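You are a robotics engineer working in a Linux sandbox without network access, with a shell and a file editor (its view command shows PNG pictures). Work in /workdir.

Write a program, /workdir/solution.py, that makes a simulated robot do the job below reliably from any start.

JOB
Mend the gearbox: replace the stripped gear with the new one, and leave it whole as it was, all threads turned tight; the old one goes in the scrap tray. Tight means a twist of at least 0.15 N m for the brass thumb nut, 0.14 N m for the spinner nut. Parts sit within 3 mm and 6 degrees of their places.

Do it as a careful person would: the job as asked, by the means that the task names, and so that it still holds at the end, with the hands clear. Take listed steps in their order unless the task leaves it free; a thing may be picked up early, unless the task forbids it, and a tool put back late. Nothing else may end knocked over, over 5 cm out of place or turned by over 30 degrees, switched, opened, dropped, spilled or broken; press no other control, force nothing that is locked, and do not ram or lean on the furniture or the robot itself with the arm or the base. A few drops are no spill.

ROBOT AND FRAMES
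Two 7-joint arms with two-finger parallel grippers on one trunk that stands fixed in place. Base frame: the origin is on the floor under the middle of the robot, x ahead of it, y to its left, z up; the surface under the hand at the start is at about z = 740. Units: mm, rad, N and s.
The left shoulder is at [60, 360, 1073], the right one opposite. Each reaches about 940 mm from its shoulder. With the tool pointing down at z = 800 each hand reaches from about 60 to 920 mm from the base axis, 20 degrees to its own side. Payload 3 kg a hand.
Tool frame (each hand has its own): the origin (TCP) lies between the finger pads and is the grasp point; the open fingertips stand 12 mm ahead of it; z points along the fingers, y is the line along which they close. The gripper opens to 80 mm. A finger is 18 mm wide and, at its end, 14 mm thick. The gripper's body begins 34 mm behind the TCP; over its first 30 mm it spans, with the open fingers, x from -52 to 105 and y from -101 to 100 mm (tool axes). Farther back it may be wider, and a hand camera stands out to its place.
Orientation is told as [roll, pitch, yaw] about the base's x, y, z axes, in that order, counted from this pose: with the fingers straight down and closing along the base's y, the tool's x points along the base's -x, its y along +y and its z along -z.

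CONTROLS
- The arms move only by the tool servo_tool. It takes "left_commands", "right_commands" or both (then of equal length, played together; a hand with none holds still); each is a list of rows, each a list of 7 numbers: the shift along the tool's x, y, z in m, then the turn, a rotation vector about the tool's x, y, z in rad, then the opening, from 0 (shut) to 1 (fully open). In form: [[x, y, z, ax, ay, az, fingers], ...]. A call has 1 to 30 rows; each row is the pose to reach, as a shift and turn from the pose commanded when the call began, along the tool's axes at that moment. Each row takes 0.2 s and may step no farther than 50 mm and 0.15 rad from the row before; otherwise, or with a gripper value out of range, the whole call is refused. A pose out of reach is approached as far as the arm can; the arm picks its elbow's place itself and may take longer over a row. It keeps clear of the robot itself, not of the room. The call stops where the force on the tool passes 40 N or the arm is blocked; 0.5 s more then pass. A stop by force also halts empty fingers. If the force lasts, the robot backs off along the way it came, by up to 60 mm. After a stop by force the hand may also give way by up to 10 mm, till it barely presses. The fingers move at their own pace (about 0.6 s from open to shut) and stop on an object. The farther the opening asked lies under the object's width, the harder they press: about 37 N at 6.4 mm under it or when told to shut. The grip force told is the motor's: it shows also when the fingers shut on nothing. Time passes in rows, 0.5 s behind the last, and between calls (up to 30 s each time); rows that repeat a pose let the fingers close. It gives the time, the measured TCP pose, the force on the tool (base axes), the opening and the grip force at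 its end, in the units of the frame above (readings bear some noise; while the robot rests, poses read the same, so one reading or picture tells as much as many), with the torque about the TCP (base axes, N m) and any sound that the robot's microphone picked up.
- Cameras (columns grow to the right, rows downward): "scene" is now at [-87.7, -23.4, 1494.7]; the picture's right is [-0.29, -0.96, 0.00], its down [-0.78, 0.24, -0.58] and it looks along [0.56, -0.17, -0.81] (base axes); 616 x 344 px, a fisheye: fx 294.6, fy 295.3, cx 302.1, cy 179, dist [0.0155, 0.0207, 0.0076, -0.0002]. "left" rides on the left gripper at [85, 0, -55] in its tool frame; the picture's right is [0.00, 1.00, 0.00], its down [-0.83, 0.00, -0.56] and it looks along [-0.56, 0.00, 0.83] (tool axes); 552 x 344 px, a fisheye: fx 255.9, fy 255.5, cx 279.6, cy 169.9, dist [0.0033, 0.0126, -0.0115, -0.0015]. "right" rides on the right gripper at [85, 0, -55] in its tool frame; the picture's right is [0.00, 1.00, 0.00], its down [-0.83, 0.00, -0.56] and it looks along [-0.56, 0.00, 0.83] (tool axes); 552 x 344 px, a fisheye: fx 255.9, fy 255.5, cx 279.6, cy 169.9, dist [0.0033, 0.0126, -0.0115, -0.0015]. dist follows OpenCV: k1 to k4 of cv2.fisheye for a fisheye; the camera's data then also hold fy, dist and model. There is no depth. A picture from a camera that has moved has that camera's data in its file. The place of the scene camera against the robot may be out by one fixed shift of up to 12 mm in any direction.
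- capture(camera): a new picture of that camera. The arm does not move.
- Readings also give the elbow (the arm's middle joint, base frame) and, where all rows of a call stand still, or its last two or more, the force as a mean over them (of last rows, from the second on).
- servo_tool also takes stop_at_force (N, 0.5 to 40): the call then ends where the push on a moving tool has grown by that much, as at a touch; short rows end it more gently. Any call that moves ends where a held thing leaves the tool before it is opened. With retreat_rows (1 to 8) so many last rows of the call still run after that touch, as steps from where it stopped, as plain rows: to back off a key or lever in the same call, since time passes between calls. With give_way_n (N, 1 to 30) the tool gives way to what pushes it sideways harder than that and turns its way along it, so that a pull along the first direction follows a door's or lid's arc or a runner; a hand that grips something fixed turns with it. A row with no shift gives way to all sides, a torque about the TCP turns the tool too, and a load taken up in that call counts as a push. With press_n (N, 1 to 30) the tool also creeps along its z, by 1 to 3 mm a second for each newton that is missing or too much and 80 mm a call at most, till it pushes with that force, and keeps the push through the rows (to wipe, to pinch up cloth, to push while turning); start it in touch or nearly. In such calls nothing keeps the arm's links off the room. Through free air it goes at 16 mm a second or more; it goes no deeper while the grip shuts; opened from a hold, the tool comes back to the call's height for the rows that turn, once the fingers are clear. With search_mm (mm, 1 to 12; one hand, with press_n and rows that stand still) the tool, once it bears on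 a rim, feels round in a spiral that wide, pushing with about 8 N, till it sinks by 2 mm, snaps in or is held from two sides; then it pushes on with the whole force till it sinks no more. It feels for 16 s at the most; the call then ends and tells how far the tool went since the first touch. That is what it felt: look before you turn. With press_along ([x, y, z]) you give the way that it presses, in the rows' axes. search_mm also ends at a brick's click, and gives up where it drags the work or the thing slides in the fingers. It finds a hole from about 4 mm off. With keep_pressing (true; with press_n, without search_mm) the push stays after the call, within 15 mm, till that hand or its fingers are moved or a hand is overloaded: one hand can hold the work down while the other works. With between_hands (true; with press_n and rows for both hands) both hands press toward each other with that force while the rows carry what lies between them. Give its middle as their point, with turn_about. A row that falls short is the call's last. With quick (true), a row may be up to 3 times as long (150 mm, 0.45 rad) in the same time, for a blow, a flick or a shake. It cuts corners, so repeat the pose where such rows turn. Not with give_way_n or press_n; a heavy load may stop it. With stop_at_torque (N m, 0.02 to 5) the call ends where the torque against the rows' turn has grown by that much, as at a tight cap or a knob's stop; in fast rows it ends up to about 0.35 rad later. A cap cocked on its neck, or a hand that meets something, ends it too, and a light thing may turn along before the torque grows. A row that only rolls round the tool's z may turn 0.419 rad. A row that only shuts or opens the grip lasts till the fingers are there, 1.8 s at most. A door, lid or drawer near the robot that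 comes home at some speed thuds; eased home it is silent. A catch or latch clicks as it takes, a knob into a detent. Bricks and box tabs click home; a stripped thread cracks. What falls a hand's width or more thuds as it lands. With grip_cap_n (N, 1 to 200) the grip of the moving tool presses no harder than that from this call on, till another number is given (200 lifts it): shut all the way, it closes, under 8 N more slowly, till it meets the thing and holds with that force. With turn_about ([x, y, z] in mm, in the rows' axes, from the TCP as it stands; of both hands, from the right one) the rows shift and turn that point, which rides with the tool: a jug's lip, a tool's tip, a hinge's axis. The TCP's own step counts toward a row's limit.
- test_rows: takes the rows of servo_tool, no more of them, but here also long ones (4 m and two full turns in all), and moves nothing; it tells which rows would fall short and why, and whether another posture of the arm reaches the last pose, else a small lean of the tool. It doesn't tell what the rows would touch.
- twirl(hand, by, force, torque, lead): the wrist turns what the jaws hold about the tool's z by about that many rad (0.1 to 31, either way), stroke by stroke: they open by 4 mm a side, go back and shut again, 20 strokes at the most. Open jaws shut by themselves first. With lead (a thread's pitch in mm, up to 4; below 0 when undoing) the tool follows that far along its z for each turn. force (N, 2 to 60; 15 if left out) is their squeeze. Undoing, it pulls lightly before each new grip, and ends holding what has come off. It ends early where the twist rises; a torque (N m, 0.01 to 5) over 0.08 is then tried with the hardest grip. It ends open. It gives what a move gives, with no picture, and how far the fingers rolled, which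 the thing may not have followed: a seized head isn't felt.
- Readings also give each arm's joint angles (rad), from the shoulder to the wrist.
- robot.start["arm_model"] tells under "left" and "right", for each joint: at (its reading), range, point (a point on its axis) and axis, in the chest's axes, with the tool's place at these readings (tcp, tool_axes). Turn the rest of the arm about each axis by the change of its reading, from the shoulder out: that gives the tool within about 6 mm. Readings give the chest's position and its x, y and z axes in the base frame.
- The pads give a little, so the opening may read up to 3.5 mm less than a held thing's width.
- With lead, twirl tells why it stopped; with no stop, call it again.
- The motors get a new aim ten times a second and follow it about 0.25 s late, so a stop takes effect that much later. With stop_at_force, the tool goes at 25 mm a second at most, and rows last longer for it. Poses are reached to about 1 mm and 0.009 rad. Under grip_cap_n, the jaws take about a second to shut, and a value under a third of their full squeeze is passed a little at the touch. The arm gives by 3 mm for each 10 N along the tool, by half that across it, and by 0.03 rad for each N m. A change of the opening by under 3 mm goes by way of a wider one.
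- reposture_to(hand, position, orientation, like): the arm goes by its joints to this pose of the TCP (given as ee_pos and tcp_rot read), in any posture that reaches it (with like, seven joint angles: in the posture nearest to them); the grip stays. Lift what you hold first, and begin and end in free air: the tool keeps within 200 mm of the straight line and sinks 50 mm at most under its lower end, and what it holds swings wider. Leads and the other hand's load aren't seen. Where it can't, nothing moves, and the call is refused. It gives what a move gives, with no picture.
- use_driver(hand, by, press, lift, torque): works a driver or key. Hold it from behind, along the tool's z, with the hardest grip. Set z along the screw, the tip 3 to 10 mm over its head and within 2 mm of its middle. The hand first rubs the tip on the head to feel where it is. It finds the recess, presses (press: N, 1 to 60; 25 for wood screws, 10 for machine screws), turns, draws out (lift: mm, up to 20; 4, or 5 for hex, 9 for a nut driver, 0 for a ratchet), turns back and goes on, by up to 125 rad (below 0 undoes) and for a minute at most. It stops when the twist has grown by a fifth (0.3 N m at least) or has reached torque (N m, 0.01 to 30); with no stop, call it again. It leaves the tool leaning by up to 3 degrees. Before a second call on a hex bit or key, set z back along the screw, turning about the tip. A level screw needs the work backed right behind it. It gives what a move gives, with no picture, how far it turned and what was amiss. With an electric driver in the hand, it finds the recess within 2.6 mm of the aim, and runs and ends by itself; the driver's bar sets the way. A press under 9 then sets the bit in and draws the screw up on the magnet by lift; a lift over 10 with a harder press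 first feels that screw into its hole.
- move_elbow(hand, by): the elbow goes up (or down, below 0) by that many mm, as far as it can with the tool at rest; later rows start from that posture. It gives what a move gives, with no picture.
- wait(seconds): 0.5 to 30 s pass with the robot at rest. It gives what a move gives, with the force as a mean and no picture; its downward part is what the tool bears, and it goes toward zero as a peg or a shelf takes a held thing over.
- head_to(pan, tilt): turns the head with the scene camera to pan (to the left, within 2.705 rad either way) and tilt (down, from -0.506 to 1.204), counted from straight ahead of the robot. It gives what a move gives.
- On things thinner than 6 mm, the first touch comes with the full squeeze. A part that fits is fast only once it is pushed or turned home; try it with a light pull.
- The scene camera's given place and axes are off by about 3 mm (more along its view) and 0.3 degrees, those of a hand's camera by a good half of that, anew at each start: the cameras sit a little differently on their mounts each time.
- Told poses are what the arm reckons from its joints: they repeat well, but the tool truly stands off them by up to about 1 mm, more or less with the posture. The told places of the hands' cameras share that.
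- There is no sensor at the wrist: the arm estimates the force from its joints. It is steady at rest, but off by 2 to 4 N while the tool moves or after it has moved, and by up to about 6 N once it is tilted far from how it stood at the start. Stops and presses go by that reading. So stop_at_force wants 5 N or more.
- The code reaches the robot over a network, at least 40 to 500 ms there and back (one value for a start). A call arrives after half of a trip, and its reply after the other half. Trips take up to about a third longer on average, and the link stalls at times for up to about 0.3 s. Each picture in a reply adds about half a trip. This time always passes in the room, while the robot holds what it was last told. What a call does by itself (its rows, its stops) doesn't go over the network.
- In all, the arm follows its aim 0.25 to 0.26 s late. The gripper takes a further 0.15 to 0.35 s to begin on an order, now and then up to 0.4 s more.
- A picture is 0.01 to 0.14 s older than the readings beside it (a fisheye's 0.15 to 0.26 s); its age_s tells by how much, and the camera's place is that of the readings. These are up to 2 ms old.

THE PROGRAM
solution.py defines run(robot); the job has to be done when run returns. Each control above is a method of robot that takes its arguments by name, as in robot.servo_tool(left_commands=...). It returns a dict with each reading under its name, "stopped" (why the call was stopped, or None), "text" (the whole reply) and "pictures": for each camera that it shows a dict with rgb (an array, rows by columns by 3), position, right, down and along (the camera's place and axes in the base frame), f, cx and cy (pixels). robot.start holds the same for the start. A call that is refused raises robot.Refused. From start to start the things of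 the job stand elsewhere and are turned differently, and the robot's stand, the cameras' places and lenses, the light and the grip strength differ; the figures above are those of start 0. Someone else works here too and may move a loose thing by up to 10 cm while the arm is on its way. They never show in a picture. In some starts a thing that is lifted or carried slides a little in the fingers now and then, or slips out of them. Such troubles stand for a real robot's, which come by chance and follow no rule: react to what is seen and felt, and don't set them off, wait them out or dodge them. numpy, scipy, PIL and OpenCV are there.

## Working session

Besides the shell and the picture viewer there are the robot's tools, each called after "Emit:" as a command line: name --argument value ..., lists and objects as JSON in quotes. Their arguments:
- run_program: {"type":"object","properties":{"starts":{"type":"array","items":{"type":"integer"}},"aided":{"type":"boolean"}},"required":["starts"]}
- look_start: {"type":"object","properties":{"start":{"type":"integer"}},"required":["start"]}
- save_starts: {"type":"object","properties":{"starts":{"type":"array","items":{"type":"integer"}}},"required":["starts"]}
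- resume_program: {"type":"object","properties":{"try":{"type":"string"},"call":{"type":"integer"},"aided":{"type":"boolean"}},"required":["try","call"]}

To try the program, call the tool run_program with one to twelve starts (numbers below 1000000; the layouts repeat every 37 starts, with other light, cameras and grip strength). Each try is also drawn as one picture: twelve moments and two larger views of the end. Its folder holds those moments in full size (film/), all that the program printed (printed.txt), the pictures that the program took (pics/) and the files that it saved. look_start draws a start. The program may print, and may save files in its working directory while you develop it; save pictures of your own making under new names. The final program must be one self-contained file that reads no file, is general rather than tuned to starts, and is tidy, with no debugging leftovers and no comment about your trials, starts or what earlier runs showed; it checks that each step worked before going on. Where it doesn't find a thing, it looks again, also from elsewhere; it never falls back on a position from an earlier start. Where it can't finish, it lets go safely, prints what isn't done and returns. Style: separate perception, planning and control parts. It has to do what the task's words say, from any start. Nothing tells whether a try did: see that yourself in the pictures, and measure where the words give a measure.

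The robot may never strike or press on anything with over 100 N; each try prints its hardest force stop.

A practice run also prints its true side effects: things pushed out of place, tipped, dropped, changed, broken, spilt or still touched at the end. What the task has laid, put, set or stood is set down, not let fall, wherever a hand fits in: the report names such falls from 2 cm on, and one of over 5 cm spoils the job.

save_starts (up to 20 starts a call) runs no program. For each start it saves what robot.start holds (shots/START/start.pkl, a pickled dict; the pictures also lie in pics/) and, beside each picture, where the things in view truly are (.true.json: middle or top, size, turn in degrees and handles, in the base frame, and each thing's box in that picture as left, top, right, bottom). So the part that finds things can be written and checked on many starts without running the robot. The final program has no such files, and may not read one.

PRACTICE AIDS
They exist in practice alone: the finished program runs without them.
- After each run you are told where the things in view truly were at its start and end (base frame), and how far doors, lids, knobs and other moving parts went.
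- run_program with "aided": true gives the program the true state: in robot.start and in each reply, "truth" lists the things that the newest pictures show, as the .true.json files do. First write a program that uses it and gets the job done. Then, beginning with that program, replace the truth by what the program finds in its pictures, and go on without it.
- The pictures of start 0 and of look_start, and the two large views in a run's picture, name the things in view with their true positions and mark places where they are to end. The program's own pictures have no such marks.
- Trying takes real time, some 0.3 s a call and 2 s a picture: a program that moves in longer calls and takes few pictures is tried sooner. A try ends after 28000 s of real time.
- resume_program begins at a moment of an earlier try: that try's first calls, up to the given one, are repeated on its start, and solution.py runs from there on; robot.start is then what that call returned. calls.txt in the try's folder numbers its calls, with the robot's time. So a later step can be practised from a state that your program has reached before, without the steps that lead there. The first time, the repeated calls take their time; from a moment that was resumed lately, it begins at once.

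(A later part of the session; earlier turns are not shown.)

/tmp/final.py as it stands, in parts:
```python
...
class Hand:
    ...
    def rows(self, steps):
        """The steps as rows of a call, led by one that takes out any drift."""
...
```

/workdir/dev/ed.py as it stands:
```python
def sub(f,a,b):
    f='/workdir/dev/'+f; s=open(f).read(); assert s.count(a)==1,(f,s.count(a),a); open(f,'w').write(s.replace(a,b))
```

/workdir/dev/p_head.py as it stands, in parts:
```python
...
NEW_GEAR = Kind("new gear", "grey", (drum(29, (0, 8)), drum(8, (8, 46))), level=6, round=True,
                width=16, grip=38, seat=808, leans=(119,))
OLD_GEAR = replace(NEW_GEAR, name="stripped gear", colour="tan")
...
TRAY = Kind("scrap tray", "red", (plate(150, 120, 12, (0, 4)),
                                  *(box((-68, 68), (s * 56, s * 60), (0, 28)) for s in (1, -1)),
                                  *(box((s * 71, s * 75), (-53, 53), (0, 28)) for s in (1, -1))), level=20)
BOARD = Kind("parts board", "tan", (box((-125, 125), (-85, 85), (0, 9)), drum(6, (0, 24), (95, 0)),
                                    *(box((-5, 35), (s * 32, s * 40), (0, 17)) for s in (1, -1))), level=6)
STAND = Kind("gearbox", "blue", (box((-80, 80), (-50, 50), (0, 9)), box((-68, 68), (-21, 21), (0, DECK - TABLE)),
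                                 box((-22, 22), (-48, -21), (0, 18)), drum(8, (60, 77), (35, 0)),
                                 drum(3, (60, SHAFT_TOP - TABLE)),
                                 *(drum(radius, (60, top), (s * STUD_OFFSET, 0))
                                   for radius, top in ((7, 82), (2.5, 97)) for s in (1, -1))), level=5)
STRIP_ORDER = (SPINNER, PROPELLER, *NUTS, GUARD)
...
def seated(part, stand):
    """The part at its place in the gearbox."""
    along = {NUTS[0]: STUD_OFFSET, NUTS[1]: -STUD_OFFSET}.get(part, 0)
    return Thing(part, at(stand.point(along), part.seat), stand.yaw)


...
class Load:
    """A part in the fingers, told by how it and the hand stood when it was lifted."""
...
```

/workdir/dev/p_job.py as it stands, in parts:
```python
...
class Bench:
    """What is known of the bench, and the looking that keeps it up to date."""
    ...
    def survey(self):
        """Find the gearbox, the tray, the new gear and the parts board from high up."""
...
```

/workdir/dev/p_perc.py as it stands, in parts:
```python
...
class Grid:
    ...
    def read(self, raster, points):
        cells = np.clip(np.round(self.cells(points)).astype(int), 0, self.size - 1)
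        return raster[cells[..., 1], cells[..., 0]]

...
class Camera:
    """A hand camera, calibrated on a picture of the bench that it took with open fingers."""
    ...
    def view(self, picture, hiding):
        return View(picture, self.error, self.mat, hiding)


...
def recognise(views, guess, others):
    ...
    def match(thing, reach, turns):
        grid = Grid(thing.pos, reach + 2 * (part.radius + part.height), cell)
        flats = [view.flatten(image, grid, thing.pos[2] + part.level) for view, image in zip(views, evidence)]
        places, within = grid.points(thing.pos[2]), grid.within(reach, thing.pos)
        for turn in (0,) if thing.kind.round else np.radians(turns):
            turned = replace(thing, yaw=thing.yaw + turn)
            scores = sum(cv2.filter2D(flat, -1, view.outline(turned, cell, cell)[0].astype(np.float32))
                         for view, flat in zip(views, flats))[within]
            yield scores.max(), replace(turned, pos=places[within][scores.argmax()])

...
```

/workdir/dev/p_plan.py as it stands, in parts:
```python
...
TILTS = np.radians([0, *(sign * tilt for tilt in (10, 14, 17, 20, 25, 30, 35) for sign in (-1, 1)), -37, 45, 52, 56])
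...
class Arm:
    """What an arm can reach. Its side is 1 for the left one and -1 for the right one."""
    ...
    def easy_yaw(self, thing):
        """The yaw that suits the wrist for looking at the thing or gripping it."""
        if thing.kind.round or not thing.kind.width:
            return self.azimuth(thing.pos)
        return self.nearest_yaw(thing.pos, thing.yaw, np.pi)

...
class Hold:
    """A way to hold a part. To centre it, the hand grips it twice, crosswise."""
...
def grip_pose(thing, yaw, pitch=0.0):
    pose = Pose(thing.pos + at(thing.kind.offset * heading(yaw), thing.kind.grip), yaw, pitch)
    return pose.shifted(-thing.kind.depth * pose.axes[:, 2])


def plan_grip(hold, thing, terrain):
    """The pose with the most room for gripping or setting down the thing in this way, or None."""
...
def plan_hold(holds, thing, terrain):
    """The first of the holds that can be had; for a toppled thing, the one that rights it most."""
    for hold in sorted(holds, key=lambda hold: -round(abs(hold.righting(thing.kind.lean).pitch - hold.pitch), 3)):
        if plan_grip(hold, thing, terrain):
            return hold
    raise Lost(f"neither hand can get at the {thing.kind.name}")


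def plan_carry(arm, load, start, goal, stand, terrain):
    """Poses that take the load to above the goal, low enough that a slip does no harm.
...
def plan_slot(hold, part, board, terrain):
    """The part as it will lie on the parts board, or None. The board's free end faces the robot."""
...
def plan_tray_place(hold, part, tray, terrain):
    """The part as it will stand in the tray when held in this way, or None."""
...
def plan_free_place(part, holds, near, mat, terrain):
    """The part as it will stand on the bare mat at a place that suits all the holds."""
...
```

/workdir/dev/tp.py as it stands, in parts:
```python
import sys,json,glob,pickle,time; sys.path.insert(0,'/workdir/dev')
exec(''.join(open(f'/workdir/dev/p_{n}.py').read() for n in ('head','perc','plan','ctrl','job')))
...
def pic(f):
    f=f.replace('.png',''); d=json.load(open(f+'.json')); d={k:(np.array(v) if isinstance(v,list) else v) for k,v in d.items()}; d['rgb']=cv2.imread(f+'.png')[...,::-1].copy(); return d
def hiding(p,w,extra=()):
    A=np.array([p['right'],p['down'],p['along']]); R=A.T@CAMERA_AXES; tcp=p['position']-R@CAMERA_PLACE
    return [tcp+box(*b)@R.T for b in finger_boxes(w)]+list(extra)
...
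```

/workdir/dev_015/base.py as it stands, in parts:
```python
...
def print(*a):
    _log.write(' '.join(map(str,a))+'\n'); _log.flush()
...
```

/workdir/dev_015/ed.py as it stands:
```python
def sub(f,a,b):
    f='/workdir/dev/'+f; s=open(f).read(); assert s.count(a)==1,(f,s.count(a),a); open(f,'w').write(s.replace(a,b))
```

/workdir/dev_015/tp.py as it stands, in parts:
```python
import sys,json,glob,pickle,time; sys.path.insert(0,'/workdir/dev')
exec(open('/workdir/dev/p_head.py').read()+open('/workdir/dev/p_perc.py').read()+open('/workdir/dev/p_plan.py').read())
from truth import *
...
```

View /workdir/v/a.png

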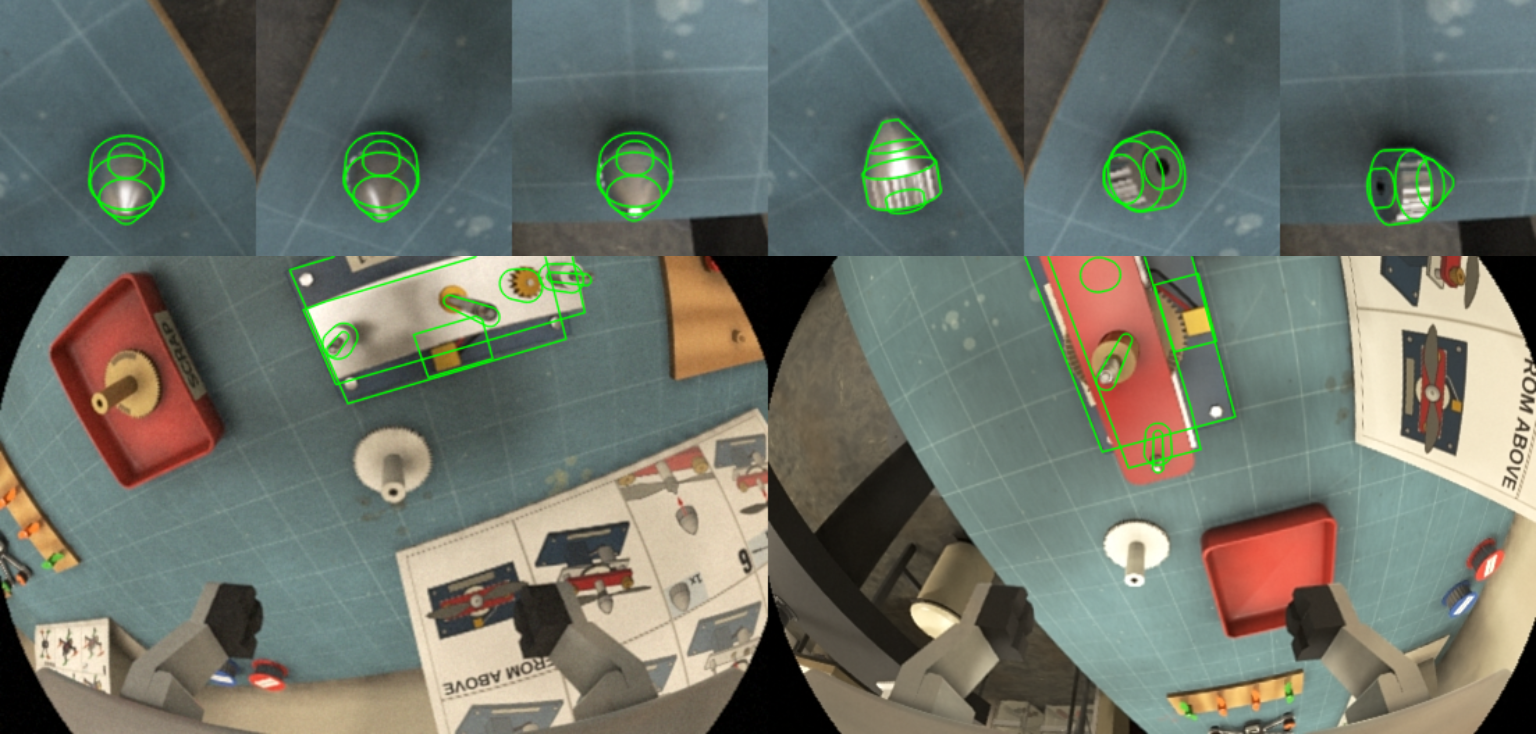

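```bash
cd /workdir; python3 - <<'EOF'
import sys; sys.path.insert(0,'/workdir/dev')
from ed import sub
sub('p_perc.py','reach + 2 * (part.radius + part.height), cell)','reach + part.radius + 1.3 * part.height, cell)')
EOF
cat > /tmp/t4.py <<'EOF'
exec(open('/workdir/dev/tp.py').read())
from multiprocessing import Pool
cv2.setNumThreads(1)
L,R=Arm(1,(60,360,1073)),Arm(-1,(60,-360,1073))
class H:
    def __init__(s,arm,v): s.arm=arm; s.v=v
    def travel(s,*a): pass
    def look(s): return s.v
def f(i):
    V=[]; t0=time.time()
    for h in('left','right'):
        p=pic(f'shots/{i}/pics/000_{h}'); V.append(Camera(p,80).view(p,hiding(p,80)))
    b=Bench([H(L,V[0]),H(R,V[1])]); b.survey(); things=b.things; ter=b.terrain; t1=time.time()
    holds=[Hold(a,p,backwards=k) for p in TILTS for k in (False,True) for a in (L,R)]
    nm=lambda h: None if h is None else ('L' if h.arm is L else 'R')+'%d'%round(np.degrees(h.pitch))+'c'*h.centred
    ok=[]; rows=[]
    for part in STRIP_ORDER:
        s=things.pop(part); s=replace(s,yaw=L.easy_yaw(s))
        slot=plan_slot(Hold(L),part,things[BOARD],ter()); ok.append('-' if slot is None else '%d'%(slot.pos[2]-740))
        p0=grip_pose(s,s.yaw+1.5*part.round); g=plan_grip(Hold(L),slot,ter())
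        path=plan_carry(L,Load(s,p0),p0,g,things[STAND],ter()); rows.append((len(path),int(path[0].pos[2]-part.grip),int(path[-1].pos[2]-part.grip)))
        if i==0: print(part.name,[int(p.pos[2]-part.grip) for p in path])
        things[part]=slot
    t2=time.time()
    wanted=[h for h in holds if not h.backwards and plan_tray_place(h,OLD_GEAR,things[TRAY],ter(OLD_GEAR))]; t3=time.time()
    extra=[]
    if wanted and 'L0' not in map(nm,wanted):
        th=plan_free_place(OLD_GEAR,[Hold(L),Hold(L,centred=True),wanted[0]],things[STAND].pos,b.mat,ter()); extra.append(('oldvia',th.pos[:2]))
    things[OLD_GEAR]=plan_tray_place(wanted[0],OLD_GEAR,things[TRAY],ter(OLD_GEAR))
    hold=plan_hold([Hold(L,centred=True)]+holds,things[NEW_GEAR],ter(NEW_GEAR))
    if nm(hold)!='L0c':
        th=plan_free_place(NEW_GEAR,[hold,Hold(L,centred=True)],things[NEW_GEAR].pos,b.mat,ter()); extra.append(('via',th.pos[:2]))
    t4=time.time()
    for part in STRIP_ORDER[::-1]:
        ok.append('+' if plan_grip(Hold(L,centred=part.round),things[part],ter(part)) else '-'); things[part]=seated(part,things[STAND])
    return f"{i} gb{things[STAND].pos[:2].round()} gear{things[NEW_GEAR].pos[:2].round()} {nm(hold)} tray{things[TRAY].pos[:2].round()} {[nm(h) for h in wanted][:2]} {extra} {' '.join(ok)} t {t1-t0:.1f} {t2-t1:.1f} {t3-t2:.1f} {t4-t3:.1f} leaf {b.leaflets.sum()}".replace('array','')
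for r in Pool(2).map(f,range(27)): print(r)
EOF
time python3 /tmp/t4.py
```

```text
0 gb[746. 102.] gear[607.  89.] L0c tray[ 702. -137.] ['L0', 'R0'] [] 9 9 9 9 17 + + + + + t 5.1 0.5 0.9 0.1 leaf 18837
1 gb[746. 247.] gear[669. 100.] L0c tray[809.  -6.] ['L-10', 'R-10'] [('oldvia', ([615., 240.]))] 9 9 9 9 17 + + + + + t 5.1 0.4 0.7 0.2 leaf 15857
2 gb[746. 299.] gear[645. 245.] L0c tray[809.  46.] ['L0', 'L-10'] [] 9 9 9 9 17 + + + + + t 5.2 0.4 0.7 0.1 leaf 15038
3 gb[747.  99.] gear[647. 175.] L0c tray[ 810. -156.] ['R0', 'R-10'] [('oldvia', ([615.,  60.]))] 9 9 9 9 17 + + + + + t 4.6 0.4 0.9 0.1 leaf 10391
4 gb[747. 201.] gear[684. -98.] L0c tray[808. -56.] ['R0', 'R-10'] [('oldvia', ([615., 150.]))] 9 9 9 9 17 + + + + + t 4.9 0.5 0.8 0.6 leaf 16440
5 gb[748.  99.] gear[618.  11.] L0c tray[ 812. -156.] ['R0', 'R-10'] [('oldvia', ([615., 120.]))] 9 9 9 9 17 + + + + + t 5.0 0.4 1.0 0.1 leaf 13812
6 gb[748. 151.] gear[601. -21.] L0c tray[734. -67.] ['L0', 'R0'] [] 9 9 9 9 17 + + + + + t 4.8 0.4 0.7 0.1 leaf 14094
7 gb[745. 144.] gear[624.  93.] L0c tray[ 808. -105.] ['R0', 'R-10'] [('oldvia', ([660., -15.]))] 9 9 9 9 17 + + + + + t 4.7 0.4 0.8 0.4 leaf 14135
8 gb[747. 144.] gear[857.  79.] L17 tray[715. -88.] ['L0', 'R0'] [('via', ([615.,  75.]))] 9 9 9 9 17 + + + + + t 4.3 0.4 0.7 0.2 leaf 11057
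9 gb[745.  94.] gear[639. 214.] L0c tray[ 746. -104.] ['R0', 'L-10'] [('oldvia', ([615.,  90.]))] 9 9 9 9 17 + + + + + t 4.5 0.4 0.7 0.1 leaf 10163
10 gb[744. 247.] gear[761. -36.] R0 tray[628. 121.] ['L0', 'R0'] [('via', ([660., -75.]))] 9 9 9 9 17 + + + + + t 4.4 0.4 0.8 0.2 leaf 14515
11 gb[745. 201.] gear[616. 183.] L0c tray[810. -54.] ['R0', 'R-10'] [('oldvia', ([630.,  75.]))] 9 9 9 9 17 + + + + + t 4.6 0.5 0.7 0.2 leaf 15087
12 gb[794.  93.] gear[ 683. -160.] R0 tray[ 859. -157.] ['R-10', 'R10'] [('oldvia', ([660.,  90.])), ('via', ([690., -45.]))] 9 9 9 9 17 + + + + + t 4.3 0.4 0.9 0.2 leaf 12005
13 gb[795.  94.] gear[654.  17.] L0c tray[ 703. -192.] ['R0', 'L-10'] [('oldvia', ([645., 120.]))] 9 9 9 9 17 + + + + + t 4.4 0.4 0.7 0.9 leaf 15690
14 gb[746. 146.] gear[647. -52.] L0c tray[ 808. -108.] ['R0', 'R-10'] [('oldvia', ([615., 150.]))] 9 9 9 9 17 + + + + + t 4.3 0.4 0.8 0.2 leaf 12137
15 gb[749. 248.] gear[657.  -5.] L0c tray[815. -13.] ['L-10', 'R-10'] [('oldvia', ([615., 255.]))] 9 9 9 9 17 + + + + + t 4.6 0.4 0.6 0.2 leaf 14608
16 gb[747.  98.] gear[650. -36.] L0c tray[ 814. -155.] ['R0', 'R-10'] [('oldvia', ([615., 105.]))] 9 9 9 9 17 + + + + + t 4.5 0.4 1.0 0.2 leaf 11279
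17 gb[793. 194.] gear[642.  32.] L0c tray[857. -57.] ['R-14', 'R14'] [('oldvia', ([675., -75.]))] 9 9 9 9 17 + + + + + t 4.9 0.5 1.0 3.6 leaf 14090
18 gb[744. 152.] gear[600.  36.] L0c tray[740. -51.] ['L0', 'R0'] [] 9 9 9 9 17 + + + + + t 4.5 0.4 0.7 0.1 leaf 12077
19 gb[747.  99.] gear[672. 213.] L0c tray[ 813. -156.] ['R0', 'R-10'] [('oldvia', ([615., 105.]))] 9 9 9 9 17 + + + + + t 4.8 0.4 0.9 0.1 leaf 16169
20 gb[744. 201.] gear[616. -60.] L0c tray[809. -56.] ['R0', 'R-10'] [('oldvia', ([615., 150.]))] 9 9 9 9 17 + + + + + t 4.6 0.4 0.8 0.5 leaf 12581
21 gb[743.  97.] gear[685. -51.] L0c tray[ 806. -155.] ['R0', 'R-10'] [('oldvia', ([615.,  90.]))] 9 9 9 9 17 + + + + + t 5.3 0.4 0.9 0.2 leaf 10108
22 gb[744. 252.] gear[637. 166.] L0c tray[811.  -6.] ['L-10', 'R-10'] [('oldvia', ([615., 270.]))] 9 9 9 9 17 + + + + + t 4.8 0.4 0.6 0.1 leaf 16565
23 gb[794. 200.] gear[740.  15.] L0c tray[856. -58.] ['R-14', 'R14'] [('oldvia', ([660., 105.]))] 9 9 9 9 17 + + + + + t 4.7 0.4 0.9 0.9 leaf 15893
24 gb[748. 193.] gear[668.  83.] L0 tray[811. -57.] ['R0', 'R-10'] [('oldvia', ([600., 165.])), ('via', ([615., 180.]))] 9 9 9 9 17 + + + + + t 4.6 0.4 0.7 1.4 leaf 18187
25 gb[748. 149.] gear[621. -73.] L0c tray[786. -31.] ['R0', 'L-10'] [('oldvia', ([615., 150.]))] 9 9 9 9 17 + + + + + t 5.0 0.5 0.9 0.2 leaf 12127
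26 gb[796. 147.] gear[686.  56.] L0c tray[ 864. -103.] ['R-10', 'R10'] [('oldvia', ([690., -60.]))] 9 9 9 9 17 + + + + + t 4.9 0.4 1.1 1.4 leaf 5396
real	1m41.901s
user	2m52.388s
sys	0m6.348s
```

```bash
cd /workdir && ls dev && wc -l dev/p_*.py && cat dev/p_head.py
```

```text
base.py
build.sh
cam.py
caps.py
e1.py
e2.py
e3.py
e4.py
e5.py
e6.py
e7.py
e8.py
ed.py
j1.py
mont.py
p_ctrl.py
p_dbg.py
p_head.py
p_job.py
p_perc.py
p_plan.py
short.py
tp.py
truth.py
x1.py
x2.py
  167 dev/p_ctrl.py
   46 dev/p_dbg.py
  268 dev/p_head.py
  533 dev/p_job.py
  291 dev/p_perc.py
  255 dev/p_plan.py
 1560 total
"""Mend the gearbox: strip it down, swap the gear and build it up again.

The model describes the parts and the hand, perception finds things in the hand cameras'
pictures, planning picks hands, postures, paths and resting places, control moves the hands,
and the job ties the steps together. Lengths are in mm, angles in rad, places in the base frame.
"""
from dataclasses import dataclass, replace
from functools import lru_cache
from itertools import product

import cv2
import numpy as np
from scipy.ndimage import gaussian_filter, map_coordinates, maximum_filter
from scipy.optimize import minimize
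from scipy.spatial.transform import Rotation

# ----------------------------------------------------------------------------------------
# Model
# ----------------------------------------------------------------------------------------

TABLE = 740.0
UP = np.array([0.0, 0.0, 1.0])
QUARTER = np.pi / 2
TOOL_DOWN = np.diag([-1.0, 1.0, -1.0])
FULL_OPENING = 80.0
FINGERTIP = 12.0


class Trouble(Exception):
    """A step has failed."""


class Lost(Trouble):
    """A thing cannot be found or got at."""


class Mishap(Trouble):
    """A step has failed in a way that a new attempt may put right."""


class Missed(Mishap):
    """The fingers did not get hold of the part."""


class Slipped(Mishap):
    """The part has left the fingers and lies somewhere near the given thing."""

    def __init__(self, thing):
        super().__init__(f"the {thing.kind.name} slipped out of the fingers")
        self.thing = thing


def heading(angle):
    return np.array([np.cos(angle), np.sin(angle)])


def wrap(angle, period=2 * np.pi):
    return (angle + period / 2) % period - period / 2


def at(xy, z):
    return np.array([xy[0], xy[1], z], float)


def distance(a, b):
    """Distance across the table."""
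    return float(np.hypot(a[0] - b[0], a[1] - b[1]))


def spun(points, yaw):
    return Rotation.from_euler("z", yaw).apply(points)


def box(xs, ys, zs):
    return np.array(list(product(xs, ys, zs)), float)


def prism(outline, zs):
    return np.array([(x, y, z) for x, y in outline for z in zs], float)


def drum(radius, zs, centre=(0, 0)):
    return prism(centre + radius * heading(np.arange(32) * np.pi / 16).T, zs)


def cone(*rings):
    return np.vstack([drum(radius, (z,)) for radius, z in rings])


def plate(length, width, corner, zs):
    x, y = length / 2 - corner, width / 2 - corner
    return np.vstack([drum(corner, zs, centre) for centre in product((-x, x), (-y, y))])


@dataclass(frozen=True, eq=False)
class Kind:
    """A kind of thing. Its own frame lies mid-underside, with x along its length."""
    name: str
    colour: str
    pieces: tuple           # convex solids, each a set of points
    level: float            # the height at which its outline shows best
    round: bool = False
    shown: int = None       # only so many pieces show its colour, the others mirror the ground
    holes: tuple = ()       # in its top: place along x, radius
    width: float = 0.0      # between the pads
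    grip: float = 0.0       # height of the grip over its underside
    depth: float = 0.0      # how far ahead of the TCP that grip lies
    offset: float = 0.0     # how far along the tool's x its middle is held
    seat: float = 0.0       # height of its underside in the gearbox
    pitch: float = 0.0
    thread: float = 0.0     # length of thread engaged when it is home
    torque: float = 0.0
    leans: tuple = ()       # degrees from upright at which it can come to rest
    lean: float = 0.0
    upright: "Kind" = None

    @property
    def part(self):
        return self.upright or self

    @property
    def height(self):
        return max(piece[:, 2].max() for piece in self.pieces)

    @property
    def radius(self):
        return max(np.hypot(piece[:, 0], piece[:, 1]).max() for piece in self.pieces)

    def toppled(self, degrees):
        """This kind fallen over towards its x. It is gripped across its widest ring."""
        ring = max(self.pieces, key=lambda piece: piece[:, 0].max())
        turn = Rotation.from_euler("y", degrees, degrees=True)
        pieces = [turn.apply(piece - ring.mean(axis=0)) for piece in self.pieces]
        middle = -np.vstack(pieces)[:, 2].min()
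        return replace(self, pieces=tuple(piece + middle * UP for piece in pieces), round=degrees == 180,
                       shown=self.shown if degrees < 60 else None, width=2 * self.radius,
                       grip=max(middle, 9), depth=7, lean=np.radians(degrees), upright=self)


STUD_OFFSET = 56.0
DECK = 807.0
SHAFT_TOP = 876.0
LEAFLET_SLOPE = 2.0
LEAFLET_HEIGHT = 270.0
BLADE = prism([(8, 3), (40, 15), (75, 12), (95, 6), (100, 0), (95, -5), (75, -7), (40, -7), (8, -3)], (4, 6))

NEW_GEAR = Kind("new gear", "grey", (drum(29, (0, 8)), drum(8, (8, 46))), level=6, round=True,
                width=16, grip=38, seat=808, leans=(119,))
OLD_GEAR = replace(NEW_GEAR, name="stripped gear", colour="tan")
GUARD = Kind("guard", "red", (plate(136, 36, 8, (0, 8)),), level=4,
             holes=((-STUD_OFFSET, 3), (0, 8.8), (STUD_OFFSET, 3)), width=36, grip=10.5, offset=38, seat=822)
NUT = Kind("thumb nut", "brass", (drum(11.5, (5, 14)), drum(6, (0, 5))), level=9.5, round=True,
           width=23, grip=15, seat=830, pitch=0.8, thread=5.2, torque=0.15, leans=(42, 90, 180))
NUTS = (replace(NUT, name="first thumb nut"), replace(NUT, name="second thumb nut"))
PROPELLER = Kind("propeller", "grey", (drum(9, (0, 10)), BLADE, spun(BLADE, np.pi)), level=5,
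                 holes=((0, 3.3),), width=18, grip=13, seat=854)
SPINNER = Kind("spinner nut", "grey", (cone((13, 15), (9.5, 23)), cone((9.5, 23), (3, 32)),
                                       drum(13.5, (4, 15)), drum(7, (0, 4))), level=20, round=True, shown=2,
               width=27, grip=14, seat=864, pitch=1.0, thread=6.4, torque=0.14, leans=(32, 90, 115))
TRAY = Kind("scrap tray", "red", (plate(150, 120, 12, (0, 4)),
                                  *(box((-68, 68), (s * 56, s * 60), (0, 28)) for s in (1, -1)),
                                  *(box((s * 71, s * 75), (-53, 53), (0, 28)) for s in (1, -1))), level=20)
BOARD = Kind("parts board", "tan", (box((-125, 125), (-85, 85), (0, 9)), drum(6, (0, 24), (95, 0)),
                                    *(box((-5, 35), (s * 32, s * 40), (0, 17)) for s in (1, -1))), level=6)
STAND = Kind("gearbox", "blue", (box((-80, 80), (-50, 50), (0, 9)), box((-68, 68), (-21, 21), (0, DECK - TABLE)),
                                 box((-22, 22), (-48, -21), (0, 18)), drum(8, (60, 77), (35, 0)),
                                 drum(3, (60, SHAFT_TOP - TABLE)),
                                 *(drum(radius, (60, top), (s * STUD_OFFSET, 0))
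                                   for radius, top in ((7, 82), (2.5, 97)) for s in (1, -1))), level=5)

STRIP_ORDER = (SPINNER, PROPELLER, *NUTS, GUARD)
BUILD_ORDER = (NEW_GEAR, GUARD, *NUTS, PROPELLER, SPINNER)


@dataclass(frozen=True, eq=False)
class Thing:
    """Something of a known kind at a place."""
    kind: Kind
    pos: np.ndarray
    yaw: float = 0.0

    @property
    def pieces(self):
        return [self.pos + spun(piece, self.yaw) for piece in self.kind.pieces]

    def point(self, along, across=0.0, up=0.0):
        return self.pos + spun([along, across, up], self.yaw)


def seated(part, stand):
    """The part at its place in the gearbox."""
    along = {NUTS[0]: STUD_OFFSET, NUTS[1]: -STUD_OFFSET}.get(part, 0)
    return Thing(part, at(stand.point(along), part.seat), stand.yaw)


@dataclass(frozen=True, eq=False)
class Pose:
    """A tool pose: pitched about the closing line, then turned by yaw (not wrapped)."""
    pos: np.ndarray
    yaw: float = 0.0
    pitch: float = 0.0

    @property
    def axes(self):
        return Rotation.from_euler("yz", [self.pitch, self.yaw]).as_matrix() @ TOOL_DOWN

    def to_base(self, points):
        return self.pos + points @ self.axes.T

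    def to_tool(self, points):
        return (points - self.pos) @ self.axes

    def shifted(self, by):
        return replace(self, pos=self.pos + by)

    def turned(self, by):
        return replace(self, yaw=self.yaw + by)

    def at_height(self, z):
        return replace(self, pos=at(self.pos, z))

    def over(self, xy):
        return replace(self, pos=at(xy, self.pos[2]))

    def line_to(self, end, step=40.0):
        """Poses along a straight move, each within one row's reach of the one before."""
        shift, roll, tilt = end.pos - self.pos, end.yaw - self.yaw, end.pitch - self.pitch
        length, turn = np.linalg.norm(shift), abs(roll) + abs(tilt)
        count = max(length / step, turn / 0.14)
        if self.pitch == end.pitch == 0:
            count = min(count, max(length / 0.5, turn / 0.41))      # rows that only roll may turn farther
        shares = np.linspace(0, 1, max(1, int(np.ceil(count - 1e-6))) + 1)[1:-1]
        return [Pose(self.pos + s * shift, self.yaw + s * roll, self.pitch + s * tilt) for s in shares] + [end]


@dataclass(frozen=True)
class Load:
    """A part in the fingers, told by how it and the hand stood when it was lifted."""
    thing: Thing
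    pose: Pose

    @property
    def kind(self):
        return self.thing.kind

    def pieces(self, pose):
        return [pose.to_base(self.pose.to_tool(piece)) for piece in self.thing.pieces]

    def hang(self, pose):
        """How far it reaches down from the TCP."""
        return pose.pos[2] - np.vstack(self.pieces(pose))[:, 2].min()

    def yaw(self, pose):
        return self.thing.yaw + pose.yaw - self.pose.yaw


def finger_boxes(opening):
    """The fingers as ranges of x, y and z in the tool frame."""
    half = opening / 2
    return [((-10, 10), (s * half, s * (half + thickness)), zs) for s in (1, -1)
            for thickness, zs in ((15, (-5, 12)), (22, (-16, -5)), (29, (-34, -16)))]


BODY_BOXES = [((-22, 22), (-102, 102), (-44, -32)), ((-33, 33), (-102, 102), (-110, -42)),
              ((-42, 0), (-40, 40), (-46, -38)), ((-52, 0), (-40, 40), (-110, -45)),
              ((62, 75), (-25, 25), (-50, -38)), ((62, 94), (-25, 25), (-62, -49)),
              ((62, 107), (-25, 25), (-110, -62)), ((-55, 62), (-55, 55), (-150, -70)),
              ((-70, 70), (-70, 70), (-260, -150))]
```

```bash
cd /workdir && cat dev/p_perc.py
```

```text
# ----------------------------------------------------------------------------------------
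# Perception
# ----------------------------------------------------------------------------------------

CAMERA_PLACE = np.array([85.0, 0.0, -55.0])
CAMERA_AXES = np.array([[0, 1, 0], [-0.8271, 0, -0.5621], [-0.5621, 0, 0.8271]])
IMAGE_CIRCLE = 275.0
PALM_ROW = 120.0

# log(red / green) and log(blue / green), counted from the colour of the mat
COLOURS = {"mat": (0.0, 0.0), "blue": (-0.02, 0.2), "grey": (0.22, -0.08), "tan": (0.47, -0.47),
           "brass": (0.55, -1.1), "red": (1.05, -0.18)}
GOOD_LIKENESS = 0.58
FAIR_LIKENESS = 0.45
FAINT_LIKENESS = 0.25


def project(picture, rays):
    """Fisheye pixels of rays given in the camera's axes."""
    off_axis = np.maximum(np.hypot(rays[..., 0], rays[..., 1]), 1e-9)
    angle = np.arctan2(off_axis, rays[..., 2])
    bent = angle * np.polyval([*picture["dist"][::-1], 1], np.minimum(angle, 1.3) ** 2)
    return (rays[..., :2] * (bent / off_axis)[..., None] * [picture["f"], picture["fy"]]
            + [picture["cx"], picture["cy"]])


def log_colours(picture, blur):
    return np.log(gaussian_filter(picture["rgb"].astype(np.float32), (blur, blur, 0)) + 4)


def chroma(picture):
    logs = log_colours(picture, 0.9)
    return logs[..., [0, 2]] - logs[..., [1]]


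def mat_colour(picture):
    """The commonest greenish colour, which serves as the camera's white balance."""
    colours = chroma(picture)[picture["rgb"].max(axis=2) > 50]
    colours = colours[colours[:, 0] <= np.percentile(colours[:, 0], 25)]
    return np.median(colours, axis=0)


def mount_error(picture, opening):
    """How far the camera sits off its told place (tool axes), from the outline of the pads."""
    inner, outer = opening / 2, opening / 2 + 9.5
    edges = [((9, outer, -2.3), (9, outer, 7.7), (0, 1, 0)),
             ((9, inner + 2.5, 9.7), (9, outer - 1.5, 9.7), (0, 0, 1)),
             ((7, outer, -4.3), (-8.3, outer, -4.3), (0, 1, 0)),
             ((-10.3, inner + 2, -4.3), (-10.3, outer - 2, -4.3), (-1, 0, 0))]
    points, outward = [], []
    for (start, end, out), mirror in product(edges, ((1, 1, 1), (1, -1, 1))):
        line = np.linspace(start, end, 8) * mirror - CAMERA_PLACE
        first, last, beside = project(picture, np.array(
            [line[0], line[-1], line[0] + 0.1 * np.multiply(out, mirror)]) @ CAMERA_AXES.T)
        normal = (last - first)[::-1] * (1, -1) / np.linalg.norm(last - first)
        points.extend(line)
        outward.extend([normal * np.sign(normal @ (beside - first))] * len(line))
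    points, outward = np.array(points), np.array(outward)
    grey = gaussian_filter(picture["rgb"].mean(axis=2), 0.7)

    def contrast(errors, gap):
        pixels = project(picture, (points - errors[..., None, :]) @ CAMERA_AXES.T)
        return [map_coordinates(grey, np.moveaxis(pixels + side * gap * outward, -1, 0)[::-1], order=1)
                for side in (1, -1)]

    grid = np.array(list(product(np.arange(-6, 6.1, 0.75), repeat=3)))
    bright, dark = np.sqrt(contrast(grid, 2.0))
    rough = grid[np.clip(bright - dark, -2, 2).mean(axis=1).argmax()]
    weights = 1 / np.maximum(np.subtract(*contrast(rough, 3.0)), 25)
    return minimize(lambda error: -np.subtract(*contrast(error, 1.0)) @ weights, rough, method="Nelder-Mead",
                    options={"initial_simplex": rough + np.vstack([np.zeros(3), 0.5 * np.eye(3)]),
                             "xatol": 0.02}).x


class Grid:
    """A square raster on the table, with rows along y and columns along x."""

    def __init__(self, centre, half, cell):
        self.cell, self.size = cell, 2 * int(np.ceil(half / cell)) + 1
        self.corner = np.array(centre[:2], float) - cell * (self.size // 2)

    def points(self, z):
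        xs, ys = np.meshgrid(*(self.corner[:, None] + self.cell * np.arange(self.size)))
        return np.stack([xs, ys, np.full_like(xs, z)], axis=-1)

    def cells(self, points):
        return (points[..., :2] - self.corner) / self.cell

    def blank(self):
        return np.zeros((self.size, self.size), np.uint8)

    def read(self, raster, points):
        cells = np.clip(np.round(self.cells(points)).astype(int), 0, self.size - 1)
        return raster[cells[..., 1], cells[..., 0]]

    def within(self, reach, centre):
        return np.linalg.norm(self.points(centre[2]) - centre, axis=-1) <= reach


BENCH = Grid((600, 0), 750, 3.0)


def fill_hull(mask, points):
    cv2.fillConvexPoly(mask, cv2.convexHull(np.round(points * 16).astype(np.int32)), 1, shift=4)
    return mask


def hull_of(mask):
    blank = np.zeros(mask.shape, np.uint8)
    return fill_hull(blank, np.argwhere(mask)[:, ::-1]) if mask.any() else blank


def patches(mask):
    """The connected parts of a mask of the bench that are larger than a hand."""
    count, labels, stats, _ = cv2.connectedComponentsWithStats(mask.astype(np.uint8))
    return [labels == i for i in range(1, count) if stats[i, cv2.CC_STAT_AREA] * BENCH.cell ** 2 > 120 ** 2]


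def pieces_of(things):
    return [piece for thing in things for piece in thing.pieces]


def disc(radius):
    return cv2.getStructuringElement(cv2.MORPH_ELLIPSE, (2 * int(round(radius)) + 1,) * 2)


class View:
    """A picture of a hand camera, sorted into colours; what the hand hides counts as unseen."""

    def __init__(self, picture, error, mat, hiding):
        self.picture = picture
        self.axes = np.array([picture["right"], picture["down"], picture["along"]])
        self.eye = picture["position"] + self.axes.T @ CAMERA_AXES @ error
        gaps = chroma(picture)[:, :, None] - mat - np.array(list(COLOURS.values()))
        self.colours = np.square(gaps).sum(axis=-1).argmin(axis=-1)
        rows, columns = np.indices(self.colours.shape) - np.reshape([picture["cy"], picture["cx"]], (2, 1, 1))
        self.seen = (np.hypot(rows, columns) < IMAGE_CIRCLE) & (rows < PALM_ROW) & ~self.covered_by(hiding)

    def pixels(self, points):
        return project(self.picture, (points - self.eye) @ self.axes.T)

    def covered_by(self, pieces):
        mask = np.zeros(self.colours.shape, np.uint8)
        for piece in pieces:
            fill_hull(mask, self.pixels(piece))
        return cv2.dilate(mask, disc(5)) > 0

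    def showing(self, colour):
        return self.seen & (self.colours == list(COLOURS).index(colour))

    def flatten(self, image, grid, z):
        """The image laid onto the level plane at height z."""
        pixels = self.pixels(grid.points(z)).astype(np.float32)
        return cv2.remap(image.astype(np.float32), pixels[..., 0], pixels[..., 1], cv2.INTER_LINEAR)

    def pixel_size(self, thing):
        return float(max(np.linalg.norm(thing.pos - self.eye) / self.picture["f"], thing.kind.radius / 120))

    def evidence(self, guess, others):
        """1 where the guess's colour shows, -1 where it does not, 0 where other things get in the way."""
        colour = guess.kind.colour
        hiding = [piece for other in others for piece in other.pieces
                  if other.kind.colour == colour or piece[:, 2].max() > guess.pos[2] + 3]
        return np.where(self.showing(colour), 1, -1) * (self.seen & ~self.covered_by(hiding))

    def outline(self, thing, cell, border, in_perspective=True):
        """The thing's outline on its level, and the grid that it is drawn on."""
        z = thing.pos[2] + thing.kind.level
        pieces = thing.pieces[:thing.kind.shown]
        if in_perspective:
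            pieces = [self.eye + (piece - self.eye) * (z - self.eye[2]) / (piece[:, 2:] - self.eye[2])
                      for piece in pieces]
        grid = Grid(thing.pos, np.abs(np.vstack(pieces) - thing.pos)[:, :2].max() + border, cell)
        shape = grid.blank()
        for piece in pieces:
            fill_hull(shape, grid.cells(piece))
        return shape, grid

    def fit(self, evidence, guess, reach, turns, cell, softness, in_perspective=True, allowed=None):
        """The place and turn within reach at which the outline suits the evidence best."""
        grid = Grid(guess.pos, reach + 1.5 * guess.kind.radius + 6 * softness, cell)
        flat = self.flatten(evidence, grid, guess.pos[2] + guess.kind.level)
        flat = np.subtract(*(cv2.GaussianBlur(flat, (0, 0), k * softness / cell) for k in (1, 2.5)))
        places = grid.points(guess.pos[2])
        within = grid.within(reach, guess.pos) & (allowed is None or BENCH.read(allowed, places))
        if not within.any():
            return None
        fits = []
        for turn in (0,) if guess.kind.round else np.radians(turns):
            shape, _ = self.outline(replace(guess, yaw=guess.yaw + turn), cell, cell, in_perspective)
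            scores = cv2.filter2D(flat, -1, shape / shape.sum())[within]
            fits.append((scores.max(), Thing(guess.kind, places[within][scores.argmax()], guess.yaw + turn)))
        return best(fits)[1]

    def likeness(self, evidence, thing):
        """1 if the thing's colour fills its outline and is absent around it, 0 if nothing differs."""
        pixel = self.pixel_size(thing)
        shape, grid = self.outline(thing, pixel, 10 * pixel)
        flat = self.flatten(evidence, grid, thing.pos[2] + thing.kind.level)
        around = cv2.dilate(shape, disc(8)) > cv2.dilate(shape, disc(3))
        inside, outside = (part.mean() / max(np.abs(part).mean(), 0.6)
                           for part in (flat[cv2.erode(shape, disc(1)) > 0], flat[around]))
        return float(inside - outside) / 2

    def find(self, guess, reach, others=(), allowed=None):
        """The likeness and the best match for the guess's kind at its height within reach."""
        evidence = self.evidence(guess, others)
        cell = float(np.clip(guess.kind.radius / 15, 1, 4))
        thing = self.fit(evidence, guess, reach, range(-90, 90, 6), cell, 2 * cell + 2, False, allowed)
        if thing is None:
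            return 0.0, guess
        pixel = self.pixel_size(thing)
        thing = self.fit(evidence, thing, 8 + 6 * pixel, range(-8, 9, 2), pixel, 2.5 * pixel)
        thing = self.fit(evidence, thing, 3 * pixel, np.arange(-1.5, 1.6, 0.5), pixel / 2, 2.5 * pixel)
        return self.likeness(evidence, thing), thing

    def centred_on_holes(self, thing):
        """The thing moved so that the holes in its top lie on the dark spots seen there."""
        grid = Grid(thing.pos, max(abs(along) + radius for along, radius in thing.kind.holes) + 10, 0.2)
        places = grid.points(thing.pos[2])
        pattern = np.zeros(places.shape[:2], np.float32)
        for along, radius in thing.kind.holes:
            beyond = np.linalg.norm(places - thing.point(along), axis=-1) - radius
            hole, rim = (-2.5 < beyond) & (beyond < 0), (0 < beyond) & (beyond < 2.5)
            pattern += (rim / rim.sum() - hole / hole.sum()) / len(thing.kind.holes)
        light = self.flatten(log_colours(self.picture, 0.6)[..., 0], grid, thing.pos[2] + thing.kind.height)
        near = grid.within(6, thing.pos)
        scores = cv2.filter2D(light, -1, pattern)[near]
        return replace(thing, pos=places[near][scores.argmax()]) if scores.max() > 0.2 else thing

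    def on_bench(self, mask):
        return self.flatten(mask, BENCH, TABLE) > 0.5

    def paper(self, ignoring):
        """Where on the bench something bright and colourless is seen."""
        green = self.picture["rgb"][..., 1]
        bright = green > np.median(green[self.showing("mat")])
        return self.on_bench(self.showing("grey") & bright & ~self.covered_by(pieces_of(ignoring)))


class Camera:
    """A hand camera, calibrated on a picture of the bench that it took with open fingers."""

    def __init__(self, picture, opening):
        self.error, self.mat = mount_error(picture, opening), mat_colour(picture)

    def view(self, picture, hiding):
        return View(picture, self.error, self.mat, hiding)


def best(matches):
    return max(matches, key=lambda match: match[0])


def recognise(views, guess, others):
    """The likeness and the attitude, place and turn of a part that suit views from all round best."""
    part, evidence = guess.kind, [view.evidence(guess, others) for view in views]
    cell = max(0.5, part.radius / 40)

    def match(thing, reach, turns):
        grid = Grid(thing.pos, reach + part.radius + 1.3 * part.height, cell)
        flats = [view.flatten(image, grid, thing.pos[2] + part.level) for view, image in zip(views, evidence)]
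        places, within = grid.points(thing.pos[2]), grid.within(reach, thing.pos)
        for turn in (0,) if thing.kind.round else np.radians(turns):
            turned = replace(thing, yaw=thing.yaw + turn)
            scores = sum(cv2.filter2D(flat, -1, view.outline(turned, cell, cell)[0].astype(np.float32))
                         for view, flat in zip(views, flats))[within]
            yield scores.max(), replace(turned, pos=places[within][scores.argmax()])

    rough = [best(match(guess, 30, (0,)))]
    rough += [best(match(replace(guess, kind=part.toppled(lean)), 30, range(0, 360, 15))) for lean in part.leans]
    _, thing = best(best(match(thing, 6, range(-12, 13, 3))) for _, thing in rough)
    return np.mean(sorted(view.likeness(image, thing) for view, image in zip(views, evidence))[1:]), thing


def find_mat(views):
    """Where the bench is bare, small stains aside."""
    mat = np.any([view.on_bench(view.showing("mat")) for view in views], axis=0)
    mat = max(patches(mat), key=np.sum, default=mat).astype(np.uint8)
    return cv2.morphologyEx(mat, cv2.MORPH_CLOSE, disc(4)) > 0


def find_leaflets(views, mat, ignoring):
    """Where large sheets of paper stand on the bench."""
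    table, sheets = cv2.erode(hull_of(mat), disc(5)), BENCH.blank()
    paper = np.any([view.paper(ignoring) for view in views], axis=0) & ~mat
    for patch in patches(cv2.morphologyEx(table * paper, cv2.MORPH_OPEN, disc(2))):
        sheets |= hull_of(patch)
    return sheets > 0
```

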